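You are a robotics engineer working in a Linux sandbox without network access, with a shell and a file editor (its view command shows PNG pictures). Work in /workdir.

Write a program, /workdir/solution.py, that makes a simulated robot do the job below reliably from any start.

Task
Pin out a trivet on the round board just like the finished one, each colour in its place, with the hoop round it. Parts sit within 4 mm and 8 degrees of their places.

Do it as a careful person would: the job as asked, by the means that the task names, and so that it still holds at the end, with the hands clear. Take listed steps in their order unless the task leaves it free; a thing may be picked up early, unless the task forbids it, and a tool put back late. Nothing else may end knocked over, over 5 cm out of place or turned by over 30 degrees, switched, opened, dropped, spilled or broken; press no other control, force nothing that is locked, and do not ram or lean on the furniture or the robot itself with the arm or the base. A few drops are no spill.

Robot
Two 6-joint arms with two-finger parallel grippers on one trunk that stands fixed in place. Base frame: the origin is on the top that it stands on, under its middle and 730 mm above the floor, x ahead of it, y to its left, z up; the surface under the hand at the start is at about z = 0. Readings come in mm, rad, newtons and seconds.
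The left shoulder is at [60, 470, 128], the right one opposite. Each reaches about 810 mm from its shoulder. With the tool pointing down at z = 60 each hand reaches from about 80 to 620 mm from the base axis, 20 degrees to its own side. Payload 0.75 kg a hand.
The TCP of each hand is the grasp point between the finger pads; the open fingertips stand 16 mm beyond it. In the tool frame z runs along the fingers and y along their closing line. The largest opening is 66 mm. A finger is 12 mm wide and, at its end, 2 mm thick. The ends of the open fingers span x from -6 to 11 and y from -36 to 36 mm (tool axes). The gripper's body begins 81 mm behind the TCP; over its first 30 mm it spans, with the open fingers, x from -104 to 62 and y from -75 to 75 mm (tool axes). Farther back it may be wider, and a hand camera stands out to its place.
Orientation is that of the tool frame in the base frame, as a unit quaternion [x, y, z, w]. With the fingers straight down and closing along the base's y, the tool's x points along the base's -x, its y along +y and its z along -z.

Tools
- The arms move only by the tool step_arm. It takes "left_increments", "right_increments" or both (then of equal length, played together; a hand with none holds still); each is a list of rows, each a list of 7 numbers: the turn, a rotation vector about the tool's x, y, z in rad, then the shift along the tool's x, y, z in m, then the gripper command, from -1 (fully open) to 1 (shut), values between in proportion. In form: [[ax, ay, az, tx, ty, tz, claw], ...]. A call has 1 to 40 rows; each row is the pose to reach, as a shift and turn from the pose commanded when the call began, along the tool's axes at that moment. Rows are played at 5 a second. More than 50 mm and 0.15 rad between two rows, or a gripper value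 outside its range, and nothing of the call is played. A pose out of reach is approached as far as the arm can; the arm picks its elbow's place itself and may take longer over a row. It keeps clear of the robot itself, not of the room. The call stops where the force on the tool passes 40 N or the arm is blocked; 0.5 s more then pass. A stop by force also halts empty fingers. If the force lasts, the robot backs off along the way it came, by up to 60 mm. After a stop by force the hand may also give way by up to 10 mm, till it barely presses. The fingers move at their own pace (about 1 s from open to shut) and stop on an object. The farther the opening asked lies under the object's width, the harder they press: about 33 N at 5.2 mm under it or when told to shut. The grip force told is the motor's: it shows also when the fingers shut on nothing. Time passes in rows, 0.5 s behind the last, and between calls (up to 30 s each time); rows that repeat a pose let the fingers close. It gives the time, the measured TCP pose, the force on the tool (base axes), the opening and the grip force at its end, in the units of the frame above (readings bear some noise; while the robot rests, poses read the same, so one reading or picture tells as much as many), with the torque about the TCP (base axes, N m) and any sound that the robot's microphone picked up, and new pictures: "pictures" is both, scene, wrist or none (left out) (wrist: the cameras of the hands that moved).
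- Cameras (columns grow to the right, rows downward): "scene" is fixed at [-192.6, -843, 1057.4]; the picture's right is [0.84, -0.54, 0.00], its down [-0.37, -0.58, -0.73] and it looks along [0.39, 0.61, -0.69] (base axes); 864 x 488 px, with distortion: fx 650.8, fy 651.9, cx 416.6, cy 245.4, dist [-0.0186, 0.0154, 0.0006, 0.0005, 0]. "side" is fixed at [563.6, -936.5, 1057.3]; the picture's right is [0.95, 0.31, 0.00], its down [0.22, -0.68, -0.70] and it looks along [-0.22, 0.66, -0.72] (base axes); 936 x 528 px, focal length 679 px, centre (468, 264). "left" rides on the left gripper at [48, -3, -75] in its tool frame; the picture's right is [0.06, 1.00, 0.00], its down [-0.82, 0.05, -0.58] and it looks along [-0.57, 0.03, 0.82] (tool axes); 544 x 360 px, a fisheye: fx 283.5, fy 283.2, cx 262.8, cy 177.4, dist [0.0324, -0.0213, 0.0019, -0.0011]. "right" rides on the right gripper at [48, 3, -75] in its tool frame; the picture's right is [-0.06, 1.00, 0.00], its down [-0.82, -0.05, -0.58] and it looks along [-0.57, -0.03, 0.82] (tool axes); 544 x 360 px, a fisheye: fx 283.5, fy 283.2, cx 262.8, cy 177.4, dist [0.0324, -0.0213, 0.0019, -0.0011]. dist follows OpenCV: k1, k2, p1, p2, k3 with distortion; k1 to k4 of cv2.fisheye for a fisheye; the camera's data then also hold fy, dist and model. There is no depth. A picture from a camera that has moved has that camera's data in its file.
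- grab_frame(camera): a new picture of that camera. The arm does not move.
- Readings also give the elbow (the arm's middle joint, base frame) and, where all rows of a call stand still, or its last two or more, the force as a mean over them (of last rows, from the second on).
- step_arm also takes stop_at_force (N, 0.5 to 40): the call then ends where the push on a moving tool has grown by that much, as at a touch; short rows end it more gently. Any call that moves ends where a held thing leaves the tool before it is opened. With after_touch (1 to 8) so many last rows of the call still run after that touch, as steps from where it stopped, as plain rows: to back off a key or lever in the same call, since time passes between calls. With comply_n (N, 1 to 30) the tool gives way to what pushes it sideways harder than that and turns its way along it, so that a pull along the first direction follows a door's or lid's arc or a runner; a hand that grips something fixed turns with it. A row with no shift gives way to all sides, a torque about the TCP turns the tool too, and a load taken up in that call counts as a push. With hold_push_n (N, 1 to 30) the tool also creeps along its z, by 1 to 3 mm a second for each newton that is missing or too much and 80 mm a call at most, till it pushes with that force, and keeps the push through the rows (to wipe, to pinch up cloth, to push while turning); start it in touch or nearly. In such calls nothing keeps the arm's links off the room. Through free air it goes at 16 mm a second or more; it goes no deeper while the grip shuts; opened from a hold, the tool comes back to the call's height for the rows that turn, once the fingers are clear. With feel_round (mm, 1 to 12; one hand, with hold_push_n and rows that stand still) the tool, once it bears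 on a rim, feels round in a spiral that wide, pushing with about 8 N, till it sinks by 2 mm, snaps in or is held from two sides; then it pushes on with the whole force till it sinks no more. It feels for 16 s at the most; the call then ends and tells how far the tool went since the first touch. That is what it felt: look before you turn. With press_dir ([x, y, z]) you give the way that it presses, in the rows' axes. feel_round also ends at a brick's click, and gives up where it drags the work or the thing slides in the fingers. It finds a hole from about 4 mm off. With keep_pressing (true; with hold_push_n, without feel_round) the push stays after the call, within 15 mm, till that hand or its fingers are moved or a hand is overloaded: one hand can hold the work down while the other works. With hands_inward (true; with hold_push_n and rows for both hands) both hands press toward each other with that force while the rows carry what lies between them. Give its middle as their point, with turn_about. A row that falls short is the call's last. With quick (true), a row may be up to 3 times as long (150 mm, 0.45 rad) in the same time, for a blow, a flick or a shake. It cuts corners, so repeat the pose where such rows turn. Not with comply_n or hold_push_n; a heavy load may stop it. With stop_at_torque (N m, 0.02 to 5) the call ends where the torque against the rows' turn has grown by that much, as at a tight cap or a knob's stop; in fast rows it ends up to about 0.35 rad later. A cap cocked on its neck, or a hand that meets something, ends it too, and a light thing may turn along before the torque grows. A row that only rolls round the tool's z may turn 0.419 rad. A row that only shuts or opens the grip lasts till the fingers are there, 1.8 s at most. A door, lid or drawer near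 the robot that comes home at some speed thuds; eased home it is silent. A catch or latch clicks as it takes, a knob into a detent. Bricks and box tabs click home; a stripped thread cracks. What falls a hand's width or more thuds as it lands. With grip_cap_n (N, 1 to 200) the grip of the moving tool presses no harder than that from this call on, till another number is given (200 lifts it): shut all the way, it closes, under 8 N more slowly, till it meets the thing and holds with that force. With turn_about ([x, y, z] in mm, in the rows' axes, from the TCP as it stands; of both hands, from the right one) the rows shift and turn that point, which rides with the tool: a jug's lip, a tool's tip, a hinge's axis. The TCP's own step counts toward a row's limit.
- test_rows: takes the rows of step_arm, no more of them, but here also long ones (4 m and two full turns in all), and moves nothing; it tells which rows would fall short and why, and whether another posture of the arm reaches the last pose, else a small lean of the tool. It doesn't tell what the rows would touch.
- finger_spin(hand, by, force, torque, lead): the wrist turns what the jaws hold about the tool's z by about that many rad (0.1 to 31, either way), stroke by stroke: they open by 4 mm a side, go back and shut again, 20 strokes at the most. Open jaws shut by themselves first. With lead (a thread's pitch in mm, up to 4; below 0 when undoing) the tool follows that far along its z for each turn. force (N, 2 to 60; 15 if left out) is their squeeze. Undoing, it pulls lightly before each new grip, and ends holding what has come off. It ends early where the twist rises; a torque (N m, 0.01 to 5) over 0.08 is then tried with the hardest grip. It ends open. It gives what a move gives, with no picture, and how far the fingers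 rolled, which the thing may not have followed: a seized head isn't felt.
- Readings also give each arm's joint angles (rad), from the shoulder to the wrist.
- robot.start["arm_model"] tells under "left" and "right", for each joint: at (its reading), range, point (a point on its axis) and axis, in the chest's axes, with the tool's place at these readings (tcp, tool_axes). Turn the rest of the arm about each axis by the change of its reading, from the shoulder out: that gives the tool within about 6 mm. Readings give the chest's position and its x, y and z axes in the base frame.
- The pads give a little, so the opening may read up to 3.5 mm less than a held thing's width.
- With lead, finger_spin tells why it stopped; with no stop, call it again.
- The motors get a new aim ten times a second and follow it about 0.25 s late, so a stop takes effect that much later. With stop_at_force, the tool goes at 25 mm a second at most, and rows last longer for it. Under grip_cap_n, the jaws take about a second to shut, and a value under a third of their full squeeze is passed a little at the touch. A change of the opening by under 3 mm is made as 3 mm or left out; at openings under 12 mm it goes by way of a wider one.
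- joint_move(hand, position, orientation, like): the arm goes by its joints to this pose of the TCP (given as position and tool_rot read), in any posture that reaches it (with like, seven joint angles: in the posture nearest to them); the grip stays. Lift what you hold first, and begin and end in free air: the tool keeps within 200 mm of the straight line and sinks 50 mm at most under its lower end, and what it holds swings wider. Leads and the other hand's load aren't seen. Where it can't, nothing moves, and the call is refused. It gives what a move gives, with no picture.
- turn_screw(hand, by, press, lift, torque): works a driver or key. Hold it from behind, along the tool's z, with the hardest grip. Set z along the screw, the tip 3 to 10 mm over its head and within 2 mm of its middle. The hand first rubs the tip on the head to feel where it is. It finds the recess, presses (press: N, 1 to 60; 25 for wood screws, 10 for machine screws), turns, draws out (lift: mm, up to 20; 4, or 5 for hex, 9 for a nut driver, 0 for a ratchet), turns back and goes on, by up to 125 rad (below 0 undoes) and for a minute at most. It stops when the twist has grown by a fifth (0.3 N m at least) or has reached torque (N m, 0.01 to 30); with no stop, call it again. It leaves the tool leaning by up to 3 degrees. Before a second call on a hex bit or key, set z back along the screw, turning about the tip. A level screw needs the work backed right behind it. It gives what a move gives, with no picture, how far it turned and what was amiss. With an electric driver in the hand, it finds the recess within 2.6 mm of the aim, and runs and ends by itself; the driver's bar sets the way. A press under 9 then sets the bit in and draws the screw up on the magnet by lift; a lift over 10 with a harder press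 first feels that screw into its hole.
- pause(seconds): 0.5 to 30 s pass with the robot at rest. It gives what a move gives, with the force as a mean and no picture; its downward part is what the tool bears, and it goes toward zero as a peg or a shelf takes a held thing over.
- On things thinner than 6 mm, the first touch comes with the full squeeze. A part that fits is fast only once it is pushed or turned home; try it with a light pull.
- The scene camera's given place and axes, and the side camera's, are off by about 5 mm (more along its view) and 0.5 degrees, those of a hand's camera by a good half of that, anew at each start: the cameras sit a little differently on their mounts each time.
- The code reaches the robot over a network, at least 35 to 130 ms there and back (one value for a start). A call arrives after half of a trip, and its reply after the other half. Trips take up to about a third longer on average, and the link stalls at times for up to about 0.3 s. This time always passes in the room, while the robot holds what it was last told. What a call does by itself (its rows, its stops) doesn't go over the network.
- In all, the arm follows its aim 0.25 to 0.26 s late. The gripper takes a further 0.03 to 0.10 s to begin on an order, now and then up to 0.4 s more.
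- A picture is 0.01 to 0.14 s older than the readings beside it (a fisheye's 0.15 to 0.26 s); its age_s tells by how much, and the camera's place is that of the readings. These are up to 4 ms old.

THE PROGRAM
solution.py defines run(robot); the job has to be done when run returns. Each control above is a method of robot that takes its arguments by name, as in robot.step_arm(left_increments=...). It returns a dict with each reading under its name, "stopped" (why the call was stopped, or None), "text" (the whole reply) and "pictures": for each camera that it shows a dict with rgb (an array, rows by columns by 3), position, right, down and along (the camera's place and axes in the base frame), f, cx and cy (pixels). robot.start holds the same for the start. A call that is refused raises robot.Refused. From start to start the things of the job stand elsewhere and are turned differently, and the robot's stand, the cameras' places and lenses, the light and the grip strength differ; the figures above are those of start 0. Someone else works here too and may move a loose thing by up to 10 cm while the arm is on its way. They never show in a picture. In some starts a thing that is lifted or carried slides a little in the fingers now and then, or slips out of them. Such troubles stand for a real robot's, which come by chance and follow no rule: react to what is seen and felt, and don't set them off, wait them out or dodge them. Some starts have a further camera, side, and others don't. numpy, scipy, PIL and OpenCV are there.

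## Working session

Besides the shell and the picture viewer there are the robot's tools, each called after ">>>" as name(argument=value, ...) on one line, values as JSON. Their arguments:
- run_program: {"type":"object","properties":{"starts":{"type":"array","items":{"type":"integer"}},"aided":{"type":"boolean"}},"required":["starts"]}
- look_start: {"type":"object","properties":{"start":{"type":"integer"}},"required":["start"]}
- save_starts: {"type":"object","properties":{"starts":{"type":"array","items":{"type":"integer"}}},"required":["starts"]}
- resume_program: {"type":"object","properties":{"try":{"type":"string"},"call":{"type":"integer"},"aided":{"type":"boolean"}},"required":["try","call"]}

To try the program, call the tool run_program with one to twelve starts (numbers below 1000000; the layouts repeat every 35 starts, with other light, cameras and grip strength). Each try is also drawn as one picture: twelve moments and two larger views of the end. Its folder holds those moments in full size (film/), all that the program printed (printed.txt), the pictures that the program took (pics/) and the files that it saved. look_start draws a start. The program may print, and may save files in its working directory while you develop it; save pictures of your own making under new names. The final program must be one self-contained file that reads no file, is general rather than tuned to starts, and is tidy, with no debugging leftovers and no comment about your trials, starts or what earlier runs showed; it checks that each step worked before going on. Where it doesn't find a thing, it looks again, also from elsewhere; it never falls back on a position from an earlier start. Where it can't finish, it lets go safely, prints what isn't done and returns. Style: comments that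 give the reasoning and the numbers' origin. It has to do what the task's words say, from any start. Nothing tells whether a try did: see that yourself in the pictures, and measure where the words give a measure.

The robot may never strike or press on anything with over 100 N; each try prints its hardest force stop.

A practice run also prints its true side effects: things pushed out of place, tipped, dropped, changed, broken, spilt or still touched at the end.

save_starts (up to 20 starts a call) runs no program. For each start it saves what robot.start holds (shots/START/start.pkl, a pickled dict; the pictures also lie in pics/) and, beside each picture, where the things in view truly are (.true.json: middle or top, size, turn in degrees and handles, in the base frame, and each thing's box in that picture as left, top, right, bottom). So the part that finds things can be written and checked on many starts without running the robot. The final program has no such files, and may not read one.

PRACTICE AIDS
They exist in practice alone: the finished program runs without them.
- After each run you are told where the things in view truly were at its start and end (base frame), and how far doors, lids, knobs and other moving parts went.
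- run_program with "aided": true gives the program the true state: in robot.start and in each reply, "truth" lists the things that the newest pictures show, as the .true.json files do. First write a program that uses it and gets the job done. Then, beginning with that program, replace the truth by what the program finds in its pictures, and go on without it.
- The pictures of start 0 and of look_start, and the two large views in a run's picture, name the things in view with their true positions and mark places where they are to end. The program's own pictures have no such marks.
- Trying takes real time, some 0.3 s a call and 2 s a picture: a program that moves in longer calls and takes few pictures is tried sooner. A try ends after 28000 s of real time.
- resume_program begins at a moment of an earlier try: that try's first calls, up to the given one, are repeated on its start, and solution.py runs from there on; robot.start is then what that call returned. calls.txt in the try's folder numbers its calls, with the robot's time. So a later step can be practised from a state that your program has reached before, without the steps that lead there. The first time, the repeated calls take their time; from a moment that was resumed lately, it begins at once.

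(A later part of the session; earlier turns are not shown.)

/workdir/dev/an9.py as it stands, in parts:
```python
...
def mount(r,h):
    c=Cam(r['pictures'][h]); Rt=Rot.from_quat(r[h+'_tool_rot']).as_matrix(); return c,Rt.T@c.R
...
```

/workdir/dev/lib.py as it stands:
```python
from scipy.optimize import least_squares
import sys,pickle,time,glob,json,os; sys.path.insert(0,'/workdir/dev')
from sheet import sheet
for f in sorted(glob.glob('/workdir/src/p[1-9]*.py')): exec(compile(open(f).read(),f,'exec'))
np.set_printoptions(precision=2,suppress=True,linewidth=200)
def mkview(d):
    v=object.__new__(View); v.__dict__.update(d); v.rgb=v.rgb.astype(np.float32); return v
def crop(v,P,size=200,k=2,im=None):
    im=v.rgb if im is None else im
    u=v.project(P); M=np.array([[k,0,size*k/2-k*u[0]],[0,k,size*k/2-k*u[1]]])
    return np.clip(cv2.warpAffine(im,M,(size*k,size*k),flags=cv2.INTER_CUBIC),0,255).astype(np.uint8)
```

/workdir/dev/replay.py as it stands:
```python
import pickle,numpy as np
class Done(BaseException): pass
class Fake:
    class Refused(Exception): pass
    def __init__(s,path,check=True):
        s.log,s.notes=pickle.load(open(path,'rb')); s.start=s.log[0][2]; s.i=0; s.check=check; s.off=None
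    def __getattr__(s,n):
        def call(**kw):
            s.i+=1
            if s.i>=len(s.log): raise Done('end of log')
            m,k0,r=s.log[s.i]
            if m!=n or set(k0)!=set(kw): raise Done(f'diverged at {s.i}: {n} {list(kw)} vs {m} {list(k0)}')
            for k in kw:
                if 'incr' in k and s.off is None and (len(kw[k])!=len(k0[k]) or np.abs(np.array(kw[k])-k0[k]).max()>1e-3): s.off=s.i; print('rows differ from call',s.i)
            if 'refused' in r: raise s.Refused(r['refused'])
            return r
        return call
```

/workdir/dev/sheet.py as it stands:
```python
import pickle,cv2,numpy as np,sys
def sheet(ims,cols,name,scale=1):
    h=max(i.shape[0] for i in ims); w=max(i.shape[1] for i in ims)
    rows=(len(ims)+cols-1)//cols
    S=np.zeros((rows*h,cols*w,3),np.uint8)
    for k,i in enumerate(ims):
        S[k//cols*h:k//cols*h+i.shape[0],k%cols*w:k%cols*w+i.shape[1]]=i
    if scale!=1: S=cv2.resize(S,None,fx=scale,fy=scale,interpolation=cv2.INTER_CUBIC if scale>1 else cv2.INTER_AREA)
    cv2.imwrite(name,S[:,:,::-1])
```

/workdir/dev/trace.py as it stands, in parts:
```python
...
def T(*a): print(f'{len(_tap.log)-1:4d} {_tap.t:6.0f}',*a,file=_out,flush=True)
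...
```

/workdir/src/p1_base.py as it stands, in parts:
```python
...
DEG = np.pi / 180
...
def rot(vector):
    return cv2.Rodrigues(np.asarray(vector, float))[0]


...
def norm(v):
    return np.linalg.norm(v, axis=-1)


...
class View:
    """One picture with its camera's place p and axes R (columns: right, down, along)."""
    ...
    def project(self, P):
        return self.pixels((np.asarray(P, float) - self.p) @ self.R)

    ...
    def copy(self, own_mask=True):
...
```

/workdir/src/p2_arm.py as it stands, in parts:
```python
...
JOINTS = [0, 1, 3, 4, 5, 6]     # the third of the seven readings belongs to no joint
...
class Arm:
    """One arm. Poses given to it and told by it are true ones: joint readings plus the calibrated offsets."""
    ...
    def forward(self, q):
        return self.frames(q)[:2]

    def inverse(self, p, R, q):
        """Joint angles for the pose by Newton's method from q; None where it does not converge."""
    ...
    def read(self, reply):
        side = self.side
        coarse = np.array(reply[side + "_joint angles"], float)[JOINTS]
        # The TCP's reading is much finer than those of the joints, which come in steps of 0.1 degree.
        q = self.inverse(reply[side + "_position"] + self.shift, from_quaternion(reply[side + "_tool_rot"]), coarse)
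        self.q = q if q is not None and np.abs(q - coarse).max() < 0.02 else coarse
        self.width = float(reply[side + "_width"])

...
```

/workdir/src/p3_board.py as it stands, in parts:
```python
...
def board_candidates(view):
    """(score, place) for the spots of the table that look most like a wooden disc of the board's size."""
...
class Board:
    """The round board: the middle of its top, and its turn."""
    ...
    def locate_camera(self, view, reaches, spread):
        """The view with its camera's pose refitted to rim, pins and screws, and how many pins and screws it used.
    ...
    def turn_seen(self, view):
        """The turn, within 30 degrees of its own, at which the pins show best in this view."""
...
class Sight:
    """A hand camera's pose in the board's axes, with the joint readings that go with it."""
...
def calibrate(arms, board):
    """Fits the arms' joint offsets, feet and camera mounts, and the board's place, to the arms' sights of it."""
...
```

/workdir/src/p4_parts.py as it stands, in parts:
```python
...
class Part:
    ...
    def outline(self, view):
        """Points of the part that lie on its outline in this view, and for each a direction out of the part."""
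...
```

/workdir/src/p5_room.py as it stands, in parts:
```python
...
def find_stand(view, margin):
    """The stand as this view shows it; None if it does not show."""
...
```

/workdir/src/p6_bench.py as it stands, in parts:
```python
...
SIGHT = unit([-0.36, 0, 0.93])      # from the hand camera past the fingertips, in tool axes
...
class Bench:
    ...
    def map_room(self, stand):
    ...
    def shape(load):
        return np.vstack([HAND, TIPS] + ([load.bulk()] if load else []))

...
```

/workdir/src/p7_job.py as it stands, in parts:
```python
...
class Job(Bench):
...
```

```bash
cd /workdir; grep -v "notice\|settle True" runs/010_start20/trace.txt | sed -n '45,175p' | cut -c1-185
```

```text
 123    398    load [-2.5  0.5 29.3] [58.6  2.4] m0.57 sw-2.3 w54.4 new at [284.5  27.3  31.9] t51 [true striped [281.0, 38.0, 45.0] t2]
 123    398    shift [-0.2 -0.4  0.2]
 128    405    settle False 5 [-0.7  2.4 -2. ]
 132    410    load [-2.5  0.5 29.3] [58.6  2.4] m0.57 sw-2.3 w54.4 same at [281.4  34.1  29.8] t52 [true striped [277.0, 45.0, 43.0] t2]
 133    412   insert False
 134    418    load [-1.8  0.7 27.5] [52.1  2.8] m0.65 sw-2.3 w54.4 new at [160.4 145.6  27.7] t5 [true striped [153.0, 160.0, 31.0] t41]
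 136    422   SETDOWN [161.1 140.1   4.5]
 140    436   inspect [161.1 140.1   3. ] -> striped rosette [155.8 150.6   3. ] t0 m0.73 [true striped [155.0, 153.0, 3.0] t0]
 140    436   grasp left hold [ 3.   0.  14.3] tilt 6 turn 3 direct
 146    448    settle False 4 [1.9 0.6 0. ]
 147    451    load [ 3.3  0.1 14.5] [5.7 0.4] m0.68 sw-0.4 w54.4 new at [151.8 149.1   2.4] t1 [true striped [151.0, 152.0, 3.0] t0]
 149    457    load [-3.9  0.  29.6] [61.1 -1.9] m0.59 sw-0.5 w54.4 new at [281.8  27.8  40.4] t53 [true striped [278.0, 40.0, 54.0] t2]
 149    457   insert False
 150    464    load [-3.9  0.  29.6] [61.1 -1.9] m0.59 sw-0.5 w54.4 same at [163.1 143.8  25.6] t14 [true striped [153.0, 161.0, 30.0] t41]
 152    468   SETDOWN [160.9 140.8   5. ]
 156    482   inspect [160.9 140.8   3. ] -> striped rosette [153.8 153.9   3. ] t0 m0.73 [true striped [152.0, 157.0, 3.0] t0]
 156    482   grasp left hold [ 3.  0. 13.] tilt -0 turn 0 direct
 162    495    load [ 1.9  0.1 13.5] [-0.6 -0.6] m0.70 sw-0.5 w54.0 new at [154.  154.6   2.8] t1 [true striped [153.0, 157.0, 3.0] t0]
 164    501    load [-2.8  2.4 23.7] [73.2  0.4] m0.50 sw-0.5 w54.0 new at [284.3  31.9  44.4] t71 [true striped [280.0, 39.0, 54.0] t2]
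 164    501   insert False
 165    508    load [-1.2  0.3 30. ] [-86.4  -8.6] m0.42 sw-0.5 w54.0 new at [121.7 118.9  20.7] t47 [true striped [117.0, 135.0, 29.0] t47]
 169    516   SETDOWN [119.5 121.1   4.3]
 174    536   inspect [199.7 114.6  21.2] -> None
 177    551   inspect [117.5 137.9  16.8] -> striped rosette [115.7 132.3   3. ] t0 m0.77 [true striped [115.0, 135.0, 3.0] t0]
 177    551   grasp left hold [ 3.  0. 13.] tilt 0 turn -83 direct
 182    566    load [ 2.9  0.2 13.4] [1.2 0. ] m0.67 sw-0.0 w54.4 new at [114.7 132.2   2.9] t1 [true striped [115.0, 135.0, 3.0] t0]
 184    575    load [ 7.9  0.1 15.9] [-52.8  -0.6] m0.47 sw-0.0 w54.4 new at [277.9  40.5  51. ] t56 [true striped [280.0, 40.0, 54.0] t3]
 184    575   insert False
 184    575   TROUBLE <run_path>.Trouble: there is no room to set the striped rosette down
 189    596   inspect [277.9  40.5  26. ] -> striped rosette [280.3  36.5  21. ] t0 m0.80 [true striped [280.0, 40.0, 21.0] t0]
 189    596 DONE striped rosette [true striped [280.0, 40.0, 21.0] t0]
 189    596 FILL black rosette [330.   64.5  21. ]
 193    623   inspect [367.8 103.8  33. ] -> None
 196    637   inspect [313.  208.8  21.2] -> black rosette [311.8 208.   25. ] t0 m0.78 [true black [310.0, 212.0, 25.0] t0]
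 196    637   grasp left hold [ 3.   0.  11.5] tilt 6 turn -1 direct
 202    651    load [ 2.2  0.1 11.9] [ 7.  -0.1] m0.80 sw-0.2 w54.0 new at [311.6 208.3  25. ] t1 [true black [310.0, 212.0, 25.0] t0]
 204    657    load [ 2.2  0.1 11.9] [ 7.  -0.1] m0.80 sw-0.2 w54.0 same at [328.8  63.9  54.8] t2 [true black [328.0, 68.0, 54.0] t3]
 204    657    shift [ 0.1 -0.2 -0.2]
 210    664    load [ 2.2  0.1 11.9] [ 7.  -0.1] m0.80 sw-0.2 w54.0 same at [330.4  64.4  43.8] t2 [true black [330.0, 69.0, 43.0] t2]
 210    664    shift [-0.1 -0.1 -0.1]
 215    671    load [ 2.2  0.1 11.9] [ 7.  -0.1] m0.80 sw-0.2 w54.0 same at [329.7  65.2  30.1] t0 [true black [329.0, 69.0, 30.0] t0]
 215    671   insert True
 218    678    shows black rosette [ 0.1 -0.   0.1] t1 m0.82 s1.00 black [true black [330.0, 68.0, 21.0] t0]
 218    678 DONE black rosette [true black [330.0, 68.0, 21.0] t0]
 218    678 FILL cream rosette [280.8  93.5  21. ]
 223    715   inspect [251.6  61.2  15.6] -> None
 227    736   inspect [272.9 138.3  16.4] -> None
 231    761   inspect [349.5 116.   20.4] -> None
 236    795   inspect [253.5  52.8  20.3] -> cream rosette [253.3  59.7  22.1] t64 m0.56 [true striped [280.0, 40.0, 21.0] t0]
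 236    795   TROUBLE <run_path>.Trouble: no hand can get at the cream rosette
 240    826   inspect [253.3  59.7  22.1] -> cream rosette [245.7  47.2  38. ] t61 m0.55 [true striped [280.0, 40.0, 21.0] t0]
 240    826   grasp left hold [ 3.   0.  11.5] tilt 30 turn 119 direct
 241    835   TROUBLE <run_path>.Trouble: the cream rosette is no longer where it was
 245    864   inspect [245.7  47.2  38. ] -> cream rosette [258.9  55.4  31.3] t58 m0.57 [true striped [280.0, 40.0, 21.0] t0]
 245    864   TROUBLE <run_path>.Trouble: no hand can get at the cream rosette
 249    894   inspect [258.9  55.4  31.3] -> None
 253    917   inspect [341.1  96.8  -1.1] -> None
 257    942   inspect [204.7 198.   26.4] -> None
 261    968   inspect [369.6 198.4  19.4] -> None
 265    989   inspect [190.3 229.1  27.4] -> None
 269   1012   inspect [314.9 103.2  25.2] -> None
 273   1037   inspect [408.3 197.9  22.5] -> None
 277   1060   inspect [287.4  71.8  22.2] -> cream rosette [288.8  79.3  34.6] t62 m0.55 [true striped [280.0, 40.0, 21.0] t0]
 277   1060   TROUBLE <run_path>.Trouble: no hand can get at the cream rosette
 280   1078   inspect [288.8  79.3  34.6] -> None
 285   1110   inspect [295.6  -1.4  19.1] -> None
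 290   1141   inspect [362.8 236.6  52.4] -> None
 297   1192   inspect [324.4 -67.6   0. ] -> None
 301   1214   inspect [402.9 251.   21.4] -> cream rosette [400.2 252.4  25.1] t0 m0.81 [true cream [398.0, 256.0, 25.0] t0]
 301   1214   grasp left hold [ 3.   0.  11.5] tilt 6 turn 6 direct
 308   1227    settle False 4 [-0.8  1.1 -0.6]
 309   1230    load [ 1.7 -0.  11. ] [ 6.6 -0. ] m0.75 sw0.1 w54.4 new at [400.3 252.4  25.5] t1 [true cream [398.0, 257.0, 25.0] t0]
 311   1237    load [ 1.7 -0.  11. ] [ 6.6 -0. ] m0.75 sw0.1 w54.4 same at [281.5  94.7  54. ] t3 [true cream [281.0, 98.0, 53.0] t3]
 311   1237    shift [ 0.  -0.2 -0.1]
 314   1240    load [ 1.7 -0.  11. ] [ 6.6 -0. ] m0.75 sw0.1 w54.4 same at [281.1  93.5  44.7] t2 [true cream [281.0, 97.0, 43.0] t2]
 314   1240    shift [-0.1 -0.2  0.1]
 317   1244    load [ 1.7 -0.  11. ] [ 6.6 -0. ] m0.75 sw0.1 w54.4 same at [280.   93.2  32.9] t1 [true cream [280.0, 97.0, 32.0] t1]
 317   1244   insert True
 320   1251    shows cream rosette [-0.1 -0.7  0.3] t1 m0.77 s1.00 cream [true cream [280.0, 97.0, 21.0] t0]
 320   1251 DONE cream rosette [true cream [280.0, 97.0, 21.0] t0]
 320   1251 FILL red rosette [231.1  65.4  21. ]
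 322   1258   inspect [224.6 252.2  19.4] -> red rosette [224.4 253.   25. ] t0 m0.88 [true red [222.0, 256.0, 25.0] t0]
 322   1258   grasp left hold [ 3.   0.  11.5] tilt 6 turn -4 direct
 329   1273    load [ 3.2  0.  12.2] [6.4 0.2] m0.90 sw-0.6 w54.7 new at [223.9 253.1  25.7] t0 [true red [222.0, 256.0, 25.0] t0]
 331   1279    load [ 3.2  0.  12.2] [6.4 0.2] m0.90 sw-0.6 w54.7 same at [227.8  68.   48.5] t2 [true red [228.0, 71.0, 47.0] t2]
 331   1279    shift [-0.4 -0.3 -0.1]
 337   1287    settle False 5 [ 0.6 -0.5  1. ]
 338   1287    load [ 3.2  0.  12.2] [6.4 0.2] m0.90 sw-0.6 w54.7 same at [231.3  64.7  45.2] t2 [true red [231.0, 68.0, 44.0] t2]
 338   1287    shift [-0.5 -0.4 -0. ]
 343   1293    settle False 5 [ 1.2 -2.3  2.1]
 346   1297    load [ 3.2  0.  12.2] [6.4 0.2] m0.90 sw-0.6 w54.7 same at [230.6  65.4  30.8] t0 [true red [230.0, 69.0, 30.0] t0]
 346   1297   insert True
 349   1304    shows red rosette [ 0.1 -0.1  0.2] t1 m0.84 s1.00 red [true red [231.0, 69.0, 21.0] t0]
 349   1304 DONE red rosette [true red [231.0, 69.0, 21.0] t0]
 349   1304 FILL black rosette [230.5   8.3  21. ]
 352   1316   inspect [313.1  76.2  22.9] -> None
 355   1333   inspect [314.5 385.5  23. ] -> black rosette [313.8 385.2  24.9] t0 m0.80 [true black [310.0, 388.0, 25.0] t0]
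 355   1333   grasp left hold [ 3.   0.  11.5] tilt 6 turn 1 direct
 361   1345    settle False 4 [ 1.8 -0.8  2.6]
 361   1345   TROUBLE <run_path>.Trouble: the fingers did not get down round the black rosette
 363   1351   inspect [313.8 385.2  24.9] -> black rosette [313.6 385.2  24.9] t0 m0.80 [true black [310.0, 388.0, 25.0] t0]
 363   1351   grasp left hold [ 3.   0.  11.5] tilt 6 turn 29 direct
 368   1364    load [ 3.7  0.1 11.8] [ 7.3 -0.1] m0.84 sw-0.1 w54.7 new at [314.4 384.7  24.8] t1 [true black [311.0, 388.0, 25.0] t0]
 370   1373    load [ 3.7  0.1 11.8] [ 7.3 -0.1] m0.84 sw-0.1 w54.7 same at [233.6  10.9  46.5] t2 [true black [234.0, 14.0, 46.0] t3]
 370   1373    shift [-0.2 -0.5 -0.5]
 376   1381    settle False 5 [-0.3  2.7 -1.9]
 377   1381    load [ 3.7  0.1 11.8] [ 7.3 -0.1] m0.84 sw-0.1 w54.7 same at [229.9  10.6  41.9] t1 [true black [230.0, 14.0, 41.0] t2]
 377   1381    shift [-0.2 -0.6 -0.1]
 384   1391    load [ 3.7  0.1 11.7] [10.3 -0.7] m0.60 sw-0.1 w54.7 new at [230.1   8.6  30.4] t3 [true black [230.0, 12.0, 30.0] t2]
 384   1391   insert True
 387   1398    shows black rosette [-0.5  0.3 -0.4] t0 m0.75 s1.00 black [true black [230.0, 12.0, 21.0] t0]
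 387   1398 DONE black rosette [true black [230.0, 12.0, 21.0] t0]
 387   1398 FILL cream rosette [279.7 -20.8  21. ]
 391   1421   inspect [ 212.8 -110.3   17.1] -> None
 395   1440   inspect [226.1 342.6  20.8] -> cream rosette [225.  341.6  25.1] t0 m0.66 [true cream [222.0, 344.0, 25.0] t0]
 395   1440   grasp left hold [ 3.   0.  11.5] tilt 6 turn -3 direct
 400   1452    load [ 2.8 -0.1 11.3] [ 6.6 -0.7] m0.71 sw0.7 w54.4 new at [225.1 341.2  25.2] t1 [true cream [222.0, 344.0, 25.0] t0]
 402   1460    load [ 2.8 -0.1 11.3] [ 6.6 -0.7] m0.71 sw0.7 w54.4 same at [278.9 -19.1  44.8] t1 [true cream [280.0, -16.0, 44.0] t1]
 402   1460    shift [-0.  -0.3 -0.3]
 408   1468    settle False 5 [ 0.7 -1.2  2.5]
 409   1468    load [ 2.8 -0.1 11.3] [ 6.6 -0.7] m0.71 sw0.7 w54.4 same at [280.4 -22.2  46.5] t2 [true cream [281.0, -19.0, 46.0] t2]
 409   1468    shift [-0.  -0.1 -0.1]
 414   1475    settle False 5 [-0.7  1.1 -1.4]
 417   1479    load [ 2.8  0.  11.4] [10.5  0.4] m0.60 sw0.7 w54.4 new at [280.  -21.6  32.4] t4 [true cream [280.0, -18.0, 32.0] t4]
 417   1479   insert True
 420   1486    shows cream rosette [-0.4 -0.   0.1] t1 m0.77 s1.00 cream [true cream [280.0, -17.0, 21.0] t0]
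 420   1486 DONE cream rosette [true cream [280.0, -17.0, 21.0] t0]
 420   1486 FILL red rosette [329.5   7.3  21. ]
 420   1486   inspect [327.9 258.6 -42.6] -> None
 423   1498   inspect [314.2 296.   21.4] -> red rosette [312.8 296.7  25. ] t0 m0.88 [true red [310.0, 300.0, 25.0] t0]
 423   1498   grasp left hold [ 3.   0.  11.5] tilt 6 turn 4 direct
```

```bash
cd /workdir; grep -v "notice\|settle True\|shift" runs/010_start20/trace.txt | awk '$1>445' | grep -v "NOSHOW\| shows" | cut -c1-170 | awk 'NR<=105'
```

```text
 448   1616   inspect [299.8  38.   24.2] -> None
 453   1650   inspect [290.9  46.3  12.4] -> cream bead [264.2  32.7  20.1] t86 m0.56 
 453   1650   TROUBLE <run_path>.Trouble: no hand can get at the cream bead
 456   1676   inspect [264.2  32.7  20.1] -> cream bead [260.3  33.2  17.5] t83 m0.60 
 456   1676   TROUBLE <run_path>.Trouble: no hand can get at the cream bead
 459   1695   inspect [260.3  33.2  17.5] -> cream bead [262.3  35.   18.7] t69 m0.57 
 459   1695   TROUBLE <run_path>.Trouble: no hand can get at the cream bead
 463   1721   inspect [262.3  35.   18.7] -> cream bead [265.2  39.6  19.9] t66 m0.64 
 463   1721   TROUBLE <run_path>.Trouble: no hand can get at the cream bead
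 466   1748   inspect [265.2  39.6  19.9] -> cream bead [262.6  51.9  35.1] t90 m0.61 
 466   1748   grasp left hold [ 3.  0. 11.] tilt -60 turn 55 INDIRECT
 468   1771   TROUBLE <run_path>.Trouble: the cream bead is no longer where it was
 472   1798   inspect [262.6  51.9  35.1] -> cream bead [259.9  50.7  35.1] t87 m0.59 
 472   1798   grasp right hold [ 3.  0. 11.] tilt -78 turn -60 INDIRECT
 473   1815   TROUBLE <run_path>.Trouble: the cream bead is no longer where it was
 477   1841   inspect [259.9  50.7  35.1] -> cream bead [264.1  50.4  47.5] t64 m0.57 
 477   1841   grasp left hold [ 3.  0. 11.] tilt -18 turn -115 direct
 479   1856   TROUBLE <run_path>.Trouble: the cream bead is no longer where it was
 483   1884   inspect [264.1  50.4  47.5] -> cream bead [263.2  55.3  47.1] t79 m0.58 
 483   1884   grasp left hold [ 3.  0. 11.] tilt -48 turn -70 INDIRECT
 485   1909   TROUBLE <run_path>.Trouble: the cream bead is no longer where it was
 485   1909 FAILED cream bead 
 485   1909 FILL green bead [318.5 101.1  25.5]
 488   1929   inspect [176.1 -53.3  10.6] -> green bead [173.6 -53.5   7.6] t0 m0.93 [true green [174.0, -51.0, 8.0] t0]
 488   1929   grasp right hold [ 3.  0. 11.] tilt -0 turn -3 INDIRECT
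 491   1941    settle False 2 [-0.7 -3.8 -4.1]
 496   1948    settle False 4 [-0.9  2.   0.6]
 497   1951    load [ 4.6 -0.1 11.8] [-2.2  0.1] m0.80 sw-0.4 w17.3 new at [172.2 -52.5   8.4] t3 [true green [173.0, -50.0, 8.0] t1]
 499   1956    load [ 4.6 -0.1 11.8] [-2.2  0.1] m0.80 sw-0.4 w17.3 same at [159.  -41.   33.2] t2 [true green [160.0, -39.0, 33.0] t0]
 502   1961   SETDOWN [160.4 -39.4   9.3]
 507   1982   inspect [160.4 -39.4   7.5] -> green bead [160.4 -41.1   7.7] t0 m0.92 [true green [161.0, -38.0, 8.0] t0]
 507   1982   grasp left hold [ 3.  0. 11.] tilt -0 turn -4 INDIRECT
 511   1997    load [ 1.6 -0.1 11. ] [-2.   0.6] m0.83 sw0.2 w17.6 new at [160.3 -41.7   6.9] t2 [true green [161.0, -38.0, 8.0] t0]
 513   2006    load [ 1.6 -0.1 11. ] [-2.   0.6] m0.83 sw0.2 w17.6 same at [381.6 137.5  39.7] t3 [true green [380.0, 143.0, 41.0] t2]
 517   2012    settle False 3 [-1.5  2.  -2.3]
 517   2012   SETDOWN [378.5 142.    6.7]
 521   2025   inspect [378.5 142.    7.5] -> green bead [378.5 143.    7.5] t0 m0.92 [true green [377.0, 147.0, 8.0] t0]
 521   2025   grasp left hold [ 3.  0. 11.] tilt -0 turn -31 INDIRECT
 525   2041    load [ 1.7  0.  10.8] [-2.2 -0.4] m0.91 sw-0.1 w17.6 new at [378.  142.1   6.7] t2 [true green [377.0, 147.0, 8.0] t0]
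 528   2056    load [ 1.7  0.  10.8] [-2.2 -0.4] m0.91 sw-0.1 w17.6 same at [380.1 140.9  33.8] t3 [true green [379.0, 144.0, 34.0] t5]
 531   2061   SETDOWN [380.1 139.6   9.5]
 536   2081   inspect [380.1 139.6   7.5] -> green bead [380.4 138.1   7.5] t0 m0.92 [true green [379.0, 142.0, 8.0] t0]
 536   2081   grasp left hold [ 3.  0. 11.] tilt 6 turn -24 INDIRECT
 542   2098    settle False 4 [ 1.  -0.4  0.6]
 543   2100    load [ 4.  -0.  11.7] [4.5 0.3] m0.86 sw-0.3 w17.6 new at [381.8 137.9   8.1] t2 [true green [381.0, 143.0, 8.0] t0]
 545   2106    load [ 4.  -0.  11.7] [4.5 0.3] m0.86 sw-0.3 w17.6 same at [378.2 141.6  33.5] t3 [true green [377.0, 146.0, 33.0] t2]
 546   2108   SETDOWN [378.  141.9   8.9]
 550   2120   inspect [378.  141.9   7.5] -> green bead [378.9 142.8   7.5] t0 m0.93 [true green [377.0, 147.0, 8.0] t0]
 550   2120   grasp left hold [ 3.  0. 11.] tilt -0 turn -29 INDIRECT
 558   2140    load [ 2.1  0.  10.8] [-2.1 -0.2] m0.84 sw-0.1 w17.6 new at [377.8 142.1   6.5] t2 [true green [377.0, 147.0, 8.0] t0]
 561   2156    load [ 2.1  0.  10.8] [-2.1 -0.2] m0.84 sw-0.1 w17.6 same at [380.8 140.1  35.1] t3 [true green [380.0, 143.0, 36.0] t4]
 563   2159   SETDOWN [379.7 140.3   8.5]
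 568   2179   inspect [379.7 140.3   7.5] -> green bead [380.2 139.7   7.5] t0 m0.91 [true green [379.0, 144.0, 8.0] t0]
 568   2179   grasp left hold [ 3.  0. 11.] tilt 6 turn -34 INDIRECT
 574   2195    settle False 4 [-1.2  1.6 -1.3]
 575   2198    load [ 0.9  0.1 10. ] [5.2 0.2] m0.94 sw-0.2 w17.6 new at [379.  139.1   7.6] t1 [true green [378.0, 144.0, 8.0] t1]
 577   2203    load [ 0.9  0.1 10. ] [5.2 0.2] m0.94 sw-0.2 w17.6 same at [380.8 140.9  35.1] t3 [true green [379.0, 146.0, 36.0] t2]
 579   2206   SETDOWN [378.5 139.9   9.2]
 583   2218   inspect [378.5 139.9   7.5] -> green bead [379.2 140.7   7.5] t0 m0.95 [true green [377.0, 145.0, 8.0] t0]
 583   2218   grasp left hold [ 3.  0. 11.] tilt -0 turn -30 INDIRECT
 588   2235    load [ 2.5 -0.  10.5] [-2.8 -0.1] m0.89 sw-0.3 w17.6 new at [378.1 140.6   7.1] t3 [true green [377.0, 145.0, 8.0] t0]
 591   2250    load [ 2.5 -0.  10.5] [-2.8 -0.1] m0.89 sw-0.3 w17.6 same at [378.9 140.4  34.4] t3 [true green [378.0, 144.0, 35.0] t5]
 594   2254   SETDOWN [381.  139.3   9.5]
 598   2272   inspect [381.  139.3   7.5] -> green bead [381.4 139.7   7.5] t0 m0.92 [true green [380.0, 144.0, 8.0] t0]
 598   2272   grasp left hold [ 3.  0. 11.] tilt 6 turn -37 INDIRECT
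 605   2292    load [ 2.6 -0.  10.8] [ 5.  -0.1] m0.89 sw-0.3 w17.6 new at [381.7 138.8   7.6] t1 [true green [381.0, 143.0, 8.0] t0]
 607   2297    load [ 2.6 -0.  10.8] [ 5.  -0.1] m0.89 sw-0.3 w17.6 same at [379.8 140.9  33.6] t3 [true green [379.0, 146.0, 34.0] t2]
 609   2300   SETDOWN [380.5 138.6   8.8]
 613   2313   inspect [380.5 138.6   7.5] -> green bead [381.1 139.9   7.5] t0 m0.92 [true green [380.0, 144.0, 8.0] t0]
 613   2313   grasp left hold [ 3.  0. 11.] tilt 6 turn -34 INDIRECT
 616   2325    settle False 2 [-1.9  0.7 -1.6]
 619   2330    load [ 0.5  0.1 10.6] [ 4.9 -0.5] m0.94 sw0.1 w17.6 new at [379.6 138.8   6.2] t1 [true green [378.0, 144.0, 8.0] t0]
 621   2336    load [ 0.5  0.1 10.6] [ 4.9 -0.5] m0.94 sw0.1 w17.6 same at [379.3 140.4  33.4] t3 [true green [378.0, 146.0, 35.0] t2]
 623   2339   SETDOWN [380.4 140.    8.7]
 627   2352   inspect [380.4 140.    7.5] -> green bead [380.6 142.2   7.6] t0 m0.91 [true green [379.0, 146.0, 8.0] t0]
 627   2352   grasp left hold [ 3.  0. 11.] tilt -0 turn -31 INDIRECT
 633   2369    settle False 4 [ 1.5 -2.   1.3]
 634   2372    load [ 5.4  0.  12.6] [-2.7  0.1] m0.85 sw-0.4 w17.3 new at [381.6 141.3   8.1] t3 [true green [381.0, 146.0, 8.0] t0]
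 637   2387    load [ 5.4  0.  12.6] [-2.7  0.1] m0.85 sw-0.4 w17.3 same at [379.8 139.5  33. ] t3 [true green [379.0, 143.0, 33.0] t5]
 639   2390   SETDOWN [381.  138.7   8.8]
 641   2394 FAILED green bead 
 641   2394 FILL cream bead [243.3 101.9  25.5]
 645   2415   inspect [277.2 110.8   9.7] -> None
 649   2442   inspect [263.2  55.3  47.1] -> cream bead [264.1  52.9  36.1] t71 m0.59 
 649   2442   grasp left hold [ 3.  0. 11.] tilt -0 turn 16 INDIRECT
 653   2467    settle False 2 [-1.  -1.1 -0.7]
 658   2474    settle False 4 [-1.   3.2 -2.2]
 658   2474   TROUBLE <run_path>.Trouble: the fingers did not get down round the cream bead
 662   2498   inspect [264.1  52.9  36.1] -> None
 667   2532   inspect [270.5 -19.4  11.2] -> None
 671   2556   inspect [ 313.9 -130.1    9.6] -> cream bead [ 313.3 -131.5    7.6] t0 m0.96 [true cream [315.0, -127.0, 8.0] t0]
 671   2556   grasp right hold [ 3.  0. 11.] tilt 6 turn 1 direct
 680   2572    load [ 3. -0. 11.] [6.5 0.3] m0.92 sw0.1 w17.3 new at [ 313.2 -130.7    8.4] t1 [true cream [315.0, -126.0, 8.0] t0]
 682   2580    load [ 3. -0. 11.] [6.5 0.3] m0.92 sw0.1 w17.3 same at [244.1 111.7  57. ] t3 [true cream [243.0, 115.0, 56.0] t4]
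 689   2590    load [ 3. -0. 11.] [6.5 0.3] m0.92 sw0.1 w17.3 same at [243.2 101.9  48.2] t1 [true cream [243.0, 105.0, 48.0] t3]
 692   2594    load [ 3. -0. 11.] [6.5 0.3] m0.92 sw0.1 w17.3 same at [243.2 102.7  34.2] t0 [true cream [243.0, 106.0, 34.0] t1]
 692   2594   insert True
 697   2615 DONE cream bead [true cream [242.0, 106.0, 26.0] t0]
 697   2615 FILL green bead [205.1  37.1  25.5]
 701   2645   inspect [92.4 -9.4 10.9] -> green bead [ 89.7 -11.6   7.8] t0 m0.94 [true green [91.0, -9.0, 8.0] t0]
 701   2645   grasp left hold [ 3.  0. 11.] tilt -24 turn 79 direct
 704   2657    settle False 2 [ 1.   3.9 -5.2]
 708   2665    load [ 3.2  0.1 10.7] [-30.2  -0.4] m0.95 sw0.0 w17.3 new at [ 90.5 -11.6   7.9] t6 [true green [91.0, -10.0, 8.0] t0]
 710   2675    load [ 0.8 -0.  15.4] [-63.8  -3.5] m0.92 sw-0.1 w17.3 new at [198.5  28.   56.3] t37 [true green [199.0, 31.0, 61.0] t3]
 710   2675   insert False
```

```bash
cd /workdir; cat > dev/rl.py <<'E'
exec(open('/workdir/dev/lib.py').read())
from replay import Fake,Done
def load_run(run,upto='cal'):
    """re-derives the calibration from a run's first calls (any code version), returns job and log"""
    f=Fake(f'/workdir/runs/{run}/log.pkl'); log=f.log
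    j=Job(f); A={a.side:a for a in j.arms}
    for i,(n,kw,r) in enumerate(log):
        P=r.get('pictures') or {}
        if n=='grab_frame' and 'scene' in P:
            v=View(P['scene']); j.board=Board(board_candidates(v)[0][1]); j.map_room(find_stand(v,30))
        elif n=='step_arm' and P:
            arm=A[list(P)[0]]; arm.read(r); view=arm.view(r); board=Board(j.board.centre,j.board.yaw)
            if abs(norm(view.p-board.centre))>330 or norm(np.cross(view.R@arm.mount[1].T@SIGHT,board.centre-view.p))>100:
                if len(A['right'].sights)>=3: break
                continue
            if not arm.sights: board.centre=min((p for _,p in board_candidates(view)),key=lambda p:norm(p-board.centre))
            view,_=board.locate_camera(view,(25,15),(15,3*DEG)); board.yaw+=board.turn_seen(view)
            view,spots=board.locate_camera(view,(10,5,3,3),(15,5*DEG))
            if spots>=6: arm.sights.append(Sight(view,board)); calibrate(j.arms,j.board)
        if i>19: break
    j.log=log; j.A=A
    return j
def view_at(j,i):
    r=j.log[i][2]; side=list(r['pictures'])[0]; arm=j.A[side]
    k=i
    while side+'_position' not in j.log[k][2]: k-=1
    arm.read(j.log[k][2]); v=arm.view(r); v.side=side; v.truth=r.get('truth'); v.i=i
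    return v
def draw(im,v,part,col=(255,0,255),k=1,off=(0,0)):
    for u in (v.project(part.outline(v)[0])-off)*k: cv2.circle(im,(int(u[0]+k/2),int(u[1]+k/2)),1,col,-1)
def save(name,ims,cols=3):
    h=max(i.shape[0] for i in ims); w=max(i.shape[1] for i in ims); rows=(len(ims)+cols-1)//cols
    S=np.zeros((rows*h,cols*w,3),np.uint8)
    for n,i in enumerate(ims): S[n//cols*h:n//cols*h+i.shape[0],n%cols*w:n%cols*w+i.shape[1]]=np.clip(i,0,255)
    cv2.imwrite(name,S[...,::-1])
E
python - <<'E'
exec(open('/workdir/dev/rl.py').read())
j=load_run('010_start20'); print(j.board.centre,[len(a.sights) for a in j.arms])
a=j.A['left']
np.set_printoptions(precision=1,suppress=True,linewidth=200)
# reconstruct commanded joints
a.offsets0=a.offsets; p,R=None,None
st=j.log[0][2]; a.read(st); aim=a.q.copy()
for i,(n,kw,r) in enumerate(j.log[:420]):
    if 'left_increments' in kw:
        row=np.array(kw['left_increments'][-1]); p0,R0=a.forward(aim); q0=a.q.copy(); aim0=aim
        a.read(r); aim=a.inverse(p0+R0@row[3:6]*1000,R0@rot(row[:3]),a.q)
        if 331<=i<=346 or 370<=i<=384 or 402<=i<=417: print(i,len(kw['left_increments']),'daim',(aim-aim0)[:3]*1e3,'dq',(a.q-q0)*1e3,'lag',(aim-a.q)*1e3,r['left_contact_force'])
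E
```

```text
[280.27  36.39  18.  ] [7, 7]
331 18 daim [ 255.6  481.7 -651.2] dq [ 255.8  466.6 -637.5   12.5  185.6 -103.5] lag [ 4.8  8.4 -5.6  9.8  0.7 -0. ] [0.3, -1.2, 4.4]
332 5 daim [ -3.5  19.2 -14.2] dq [  0.8  19.8 -10.8  -1.2   7.1   1.4] lag [ 0.5  7.8 -9.  11.1 -6.3 -1.4] [-4.2, 9.7, 2.7]
333 4 daim [-3.9  2.8 -9.1] dq [ -1.3   6.5 -11.   -1.4  -1.7   5.1] lag [-2.1  4.2 -7.  12.4 -4.6 -6.6] [-4.7, 7.3, -0.5]
334 2 daim [ -2.1 -25.3  17.2] dq [-2.5 -2.7  8.3  0.7 -1.  -5.8] lag [ -1.7 -18.4   1.8  11.8  -3.6  -0.8] [4.9, -11.5, -3.4]
335 3 daim [  0.   -2.1 -18.4] dq [ -1.6  -0.4 -12.3   2.1   2.9  -0.8] lag [ -0.2 -20.1  -4.2   9.6  -6.5  -0. ] [-0.4, -0.1, -5.2]
336 3 daim [ 1.9 -0.  19.9] dq [-0.4 -1.8  8.6 -1.9 -1.4 -1.1] lag [  2.1 -18.3   7.   11.6  -5.2   1.1] [3.8, -9.0, -0.9]
337 2 daim [  2.   21.6 -15.8] dq [ 2.2 -0.4 -3.7 -2.5  0.4  3.6] lag [ 2.   3.7 -5.  14.1 -5.5 -2.5] [-4.7, 8.1, -1.0]
339 2 daim [ 1.   2.5 15.3] dq [-0.4 -0.   9.4 -0.  -0.5  2.2] lag [ 3.4  6.2  0.9 14.2 -5.  -4.8] [-0.3, -0.4, 3.1]
340 3 daim [  1.4   2.3 -21.8] dq [  2.4   3.3 -14.    1.7   0.8   1.7] lag [ 2.4  5.3 -6.9 12.5 -5.8 -6.5] [-3.9, 8.6, 0.8]
341 3 daim [ -4.3 -21.6  19.7] dq [ 0.1 -0.2  4.   0.2  0.7 -2.9] lag [ -2.  -16.2   8.8  12.2  -6.5  -3.6] [3.4, -9.0, -1.6]
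342 2 daim [-1.9 -0.   1.2] dq [-2.7  0.3  6.7  0.4  2.  -3. ] lag [ -1.1 -16.5   3.3  11.8  -8.6  -0.6] [5.0, -10.3, -2.2]
343 3 daim [  3.3   0.  -20.9] dq [ -0.6   0.2 -13.7   2.1  -0.7  -1.5] lag [  2.7 -16.6  -3.9   9.7  -7.8   0.9] [-0.4, 1.4, -2.9]
344 7 daim [-0.  41.  16.5] dq [ 0.5 16.1  9.4 -0.7 -4.9 -1.3] lag [ 2.2  8.3  3.2 10.4 -3.   2.2] [-0.2, 0.0, 4.1]
345 5 daim [ -0.   15.6 -21.4] dq [ 0.1 16.3 -6.3  0.1 -1.1 -0.2] lag [  2.1   7.6 -11.9  10.3  -1.9   2.4] [-3.2, 7.1, 1.0]
370 31 daim [ 859.7  647.7 -909.1] dq [ 859.5  643.8 -909.6   66.1  254.2 -605.7] lag [  3.1   1.1   6.1  14.3 -11.3  -2.2] [1.0, -0.8, 4.6]
371 5 daim [  8.7  16.9 -21.2] dq [  9.   17.6 -11.8   1.    0.2   3. ] lag [  2.8   0.5  -3.3  13.3 -11.5  -5.2] [-3.6, 8.0, 2.1]
372 3 daim [ -3.3 -28.2  18. ] dq [ 0.1 -1.4  6.9 -1.3  0.   0.7] lag [ -0.7 -26.4   7.8  14.6 -11.5  -5.9] [5.1, -12.7, -2.2]
373 4 daim [  0.   -5.8 -16.9] dq [-0.3 -4.4 -5.9  1.3 -2.4 -0.9] lag [ -0.3 -27.8  -3.2  13.3  -9.1  -5. ] [1.0, -1.3, -6.8]
374 2 daim [-0.5 -2.4 18.8] dq [-0.1 -6.2 13.5  0.7 -2.9 -0.5] lag [ -0.7 -24.1   2.2  12.6  -6.2  -4.5] [5.7, -13.1, -2.3]
375 2 daim [ -0.6  23.6 -20.5] dq [  0.5   0.8 -15.4  -0.1   0.2   0.6] lag [-1.8 -1.3 -2.9 12.7 -6.4 -5.1] [-4.4, 9.1, -0.2]
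376 5 daim [-1.1  1.8 22.8] dq [-2.3  0.2 17.8 -0.1 -0.8 -4. ] lag [-0.6  0.3  2.1 12.8 -5.7 -1.1] [1.4, -4.7, 3.9]
378 3 daim [  3.9   2.3 -23. ] dq [ -0.1   1.3 -12.4   0.7   1.   -1.5] lag [ 3.3  1.4 -8.6 12.1 -6.7  0.3] [-3.2, 9.9, -0.2]
379 2 daim [ 1.   1.5 16.6] dq [ 0.7  0.9  2.3 -1.  -0.3  3.9] lag [ 3.7  2.   5.8 13.1 -6.4 -3.5] [-0.1, -1.5, 2.2]
380 7 daim [  0.7  17.6 -18.1] dq [ 2.3  5.6 -2.4 -0.4 -7.6 -4.9] lag [ 2.2 13.9 -9.9 13.4  1.2  1.3] [-2.9, 6.1, 7.0]
381 7 daim [-4. 22.  0.] dq [-1.5 31.9 -4.7  0.9  3.3  6.4] lag [-0.4  4.1 -5.2 12.5 -2.1 -5. ] [-1.6, 3.2, 1.7]
382 4 daim [  0.  -29.5  11.8] dq [ 0.  -0.3  2.9  1.4 -0.9 -2.3] lag [ -0.4 -25.2   3.6  11.1  -1.2  -2.8] [5.3, -14.3, -4.0]
383 4 daim [-0.8 -8.6 -0. ] dq [-1.3 -9.3  4.8  0.1 -2.7  0.3] lag [  0.  -24.5  -1.1  11.    1.5  -3.1] [5.7, -15.1, -4.1]
402 28 daim [  501.5  1050.2 -1392.3] dq [  503.6  1048.  -1392.8   -42.8   407.6   437.7] lag [ 3.2  0.6  6.4  6.8 -9.9 -0.9] [0.8, -0.7, 4.4]
403 2 daim [ -0.   14.7 -22.3] dq [ 1.5 12.5 -4.7 -2.  -3.6  4.1] lag [  1.8   2.8 -11.2   8.8  -6.3  -5. ] [-4.8, 12.0, 0.8]
404 4 daim [ -0.6 -28.4  -1. ] dq [-0.9  0.1 -8.6  0.9 -2.8 -5.7] lag [  2.  -25.6  -3.5   7.9  -3.5   0.7] [7.5, -13.6, -2.3]
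405 3 daim [ 0.  -8.7 24. ] dq [ 0.8 -6.8 17.6 -2.1 -1.   1.6] lag [  1.3 -27.4   2.9  10.   -2.5  -0.9] [6.8, -15.1, -2.5]
406 4 daim [  0.   -2.3 -20.8] dq [ -0.5  -0.6 -16.8   0.7   6.1  -0.8] lag [  1.7 -29.1  -1.1   9.4  -8.6  -0. ] [2.3, -5.9, -4.4]
407 3 daim [-0.  23.7 18.8] dq [ 0.5  0.7 13.2 -0.6 -2.6  0.8] lag [ 1.2 -6.   4.5 10.  -6.1 -0.9] [1.1, -3.2, 2.1]
408 3 daim [  0.  -22.2 -20.2] dq [-0.2 -4.7 -7.  -0.8 -3.8 -0. ] lag [  1.4 -23.5  -8.7  10.7  -2.2  -0.9] [4.8, -9.5, -3.6]
410 3 daim [-0.  24.  18.1] dq [ 0.8 -1.2 14.2 -2.3 -0.4  1.7] lag [ 0.6  1.7 -4.7 13.  -1.8 -2.5] [0.9, -1.5, 2.5]
411 3 daim [  0.    4.  -23.7] dq [  0.    5.9 -25.2   0.7   5.2  -0.4] lag [ 0.6 -0.2 -3.2 12.3 -7.  -2.1] [-5.0, 12.2, -1.8]
412 5 daim [-0.   0.4 25.1] dq [-0.5  1.4 22.3  0.8 -8.1 -0.5] lag [ 1.  -1.2 -0.5 11.5  1.1 -1.7] [2.3, -4.8, 2.5]
413 4 daim [  0.  -25.6 -18.4] dq [  0.5  -1.  -13.5   0.4   6.1   0.2] lag [  0.5 -25.7  -5.4  11.1  -5.   -1.9] [0.2, -0.8, -5.7]
414 2 daim [-0.5 -0.8 18. ] dq [ 0.  -2.  10.8 -0.3 -3.1  0.2] lag [  0.  -24.6   1.8  11.4  -1.8  -2.1] [6.8, -13.3, -1.3]
415 6 daim [ -0.4  36.6 -23. ] dq [ -0.   10.7 -15.5   0.    4.8  -0.1] lag [-0.3  1.4 -5.8 11.4 -6.6 -2. ] [-5.0, 11.3, -0.2]
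416 7 daim [-0.  19.2 -1.5] dq [-0.6 17.1 -1.5  1.  -2.8 -0.8] lag [ 0.3  3.6 -5.8 10.4 -3.8 -1.2] [-3.9, 6.7, 3.2]
```

```bash
cd /workdir; cat > dev/j1.py <<'E'
exec(open('/workdir/dev/rl.py').read())
np.set_printoptions(precision=1,suppress=True,linewidth=200)
def extract(run):
    f=Fake(f'runs/{run}/log.pkl'); out={}
    for side in('left','right'):
        a=Arm(f,side); aim=a.q.copy(); L=[]
        for i,(n,kw,r) in enumerate(f.log):
            if side+'_increments' in kw and 'refused' not in r:
                rows=np.array(kw[side+'_increments']); p0,R0=a.forward(aim); q0=a.q.copy(); aim0=aim
                a.read(r); aim=a.inverse(p0+R0@rows[-1,3:6]*1000,R0@rot(rows[-1,:3]),a.q)
                if aim is None or r['stopped']: aim=a.q.copy()
                first=a.inverse(p0+R0@rows[0,3:6]*1000,R0@rot(rows[0,:3]),aim0)
                L.append(dict(i=i,n=len(rows),aim0=aim0,aim=aim,first=first,q0=q0,q=a.q.copy(),t=r['time_s'],p=np.array(r[side+'_position']),F=np.array(r[side+'_contact_force']),coarse=np.array(r[side+'_joint angles'])[JOINTS]))
        out[side]=L
    return out
if __name__=='__main__':
    D={r:extract(r) for r in sys.argv[1:]}
    pickle.dump(D,open('dev/J.pkl','wb'))
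E
python dev/j1.py 010_start20 007_start0 008_start17 008_start20 008_start7 008_start109
python - <<'E'
import pickle,numpy as np
np.set_printoptions(precision=1,suppress=True,linewidth=200)
D=pickle.load(open('/workdir/dev/J.pkl','rb'))
for run,d in D.items():
  for side,L in d.items():
    still=[c for c in L if np.abs(c['aim']-c['aim0']).max()<1e-4]
    nud=[c for c in L if np.abs(c['aim']-c['aim0'])[3:].max()<1e-4 and np.abs(c['aim']-c['aim0']).max()>1e-4]
    if len(nud)<10: continue
    print(run,side,len(still),len(nud),'still dq sd',np.std([c['q']-c['q0'] for c in still],0)*1e3,'nudge wrist sd',np.std([c['q']-c['q0'] for c in nud],0)[3:]*1e3, 'coarse-fine',np.std([c['q']-c['coarse'] for c in L],0)*1e3)
    for j in range(3):
        # lag difference between consecutive nudges that both slid
        same=[];rev=[]
        for a,b in zip(nud,nud[1:]):
            if b['i']-a['i']>2: continue
            da,db=(a['q']-a['q0'])[j],(b['q']-b['q0'])[j]
            if min(abs(da),abs(db))<.003 or da*(a['aim']-a['aim0'])[j]<=0 or db*(b['aim']-b['aim0'])[j]<=0: continue
            x=((b['aim']-b['q'])[j]-(a['aim']-a['q'])[j])*np.sign(db)*1e3
            (same if da*db>0 else rev).append(x)
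        print('   joint',j,'same',len(same),np.array([np.mean(same),np.std(same)]) if same else '','rev',len(rev),np.array([np.mean(rev),np.std(rev)]) if rev else '')
E
```

```text
010_start20 left 110 554 still dq sd [1.9 1.7 2.8 2.3 3.  2.4] nudge wrist sd [4.  4.4 4.8] coarse-fine [0.8 0.9 1.2 1.3 1.4 1.5]
   joint 0 same 6 [-3.5  2.8] rev 9 [0.8 1.3]
   joint 1 same 99 [-0.9  3.3] rev 87 [23.8  7.9]
   joint 2 same 64 [-0.3  5.8] rev 294 [9.6 4.5]
010_start20 right 16 90 still dq sd [2.2 3.6 3.6 4.1 2.2 3.8] nudge wrist sd [2.5 6.8 4. ] coarse-fine [0.9 0.9 1.3 1.1 1.3 1.3]
   joint 0 same 1 [1.9 0. ] rev 2 [1.7 1.1]
   joint 1 same 20 [-0.1  4.1] rev 17 [23.   7.8]
   joint 2 same 8 [-5.2  6. ] rev 44 [10.5  6.3]
007_start0 left 15 63 still dq sd [3.  6.4 2.7 2.5 2.6 4. ] nudge wrist sd [2.2 3.4 4.2] coarse-fine [0.8 0.8 1.  1.1 1.2 1.6]
   joint 0 same 0  rev 0 
   joint 1 same 14 [0.1 4.3] rev 11 [24.4 13.7]
   joint 2 same 5 [-2.4  4.3] rev 9 [13.6  7. ]
007_start0 right 6 31 still dq sd [3.4 5.4 2.4 2.  5.8 2.7] nudge wrist sd [4.6 3.8 5.7] coarse-fine [0.8 0.8 0.9 1.3 1.3 1.6]
   joint 0 same 0  rev 0 
   joint 1 same 5 [0.6 4.9] rev 6 [23.1 14.1]
   joint 2 same 4 [-0.6  2. ] rev 10 [10.5  3.4]
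008_start17 right 14 92 still dq sd [3.8 2.2 3.9 3.2 4.5 3.7] nudge wrist sd [3.7 4.1 4.4] coarse-fine [0.8 0.9 1.1 1.2 1.3 1.6]
   joint 0 same 1 [-1.3  0. ] rev 0 
   joint 1 same 34 [0.1 2.7] rev 29 [24.5  6.8]
   joint 2 same 7 [-2.4  0.8] rev 20 [11.2  3. ]
008_start20 right 10 81 still dq sd [1.9 2.1 2.9 2.9 1.8 4.3] nudge wrist sd [3.6 4.  4. ] coarse-fine [0.9 0.9 1.2 1.3 1.3 1.7]
   joint 0 same 1 [0.9 0. ] rev 0 
   joint 1 same 38 [-0.6  2.6] rev 24 [26.7  3.6]
   joint 2 same 11 [-3.2  1.2] rev 22 [12.4  2.8]
008_start7 right 12 86 still dq sd [2.  2.2 3.  2.  3.5 2.8] nudge wrist sd [2.2 3.6 3.1] coarse-fine [0.8 0.8 1.1 1.2 1.4 1.5]
   joint 0 same 0  rev 0 
   joint 1 same 37 [-0.4  2.2] rev 29 [27.   4.6]
   joint 2 same 8 [-3.4  1.7] rev 12 [13.7  3.6]
008_start109 right 12 87 still dq sd [6.8 2.4 2.9 4.5 2.8 4.4] nudge wrist sd [4.  4.8 4.8] coarse-fine [0.9 0.7 1.1 1.4 1.3 1.6]
   joint 0 same 0  rev 1 [0. 0.]
   joint 1 same 40 [0.2 2.5] rev 25 [28.2  3. ]
   joint 2 same 6 [-3.5  1.7] rev 11 [15.1  3.7]
```

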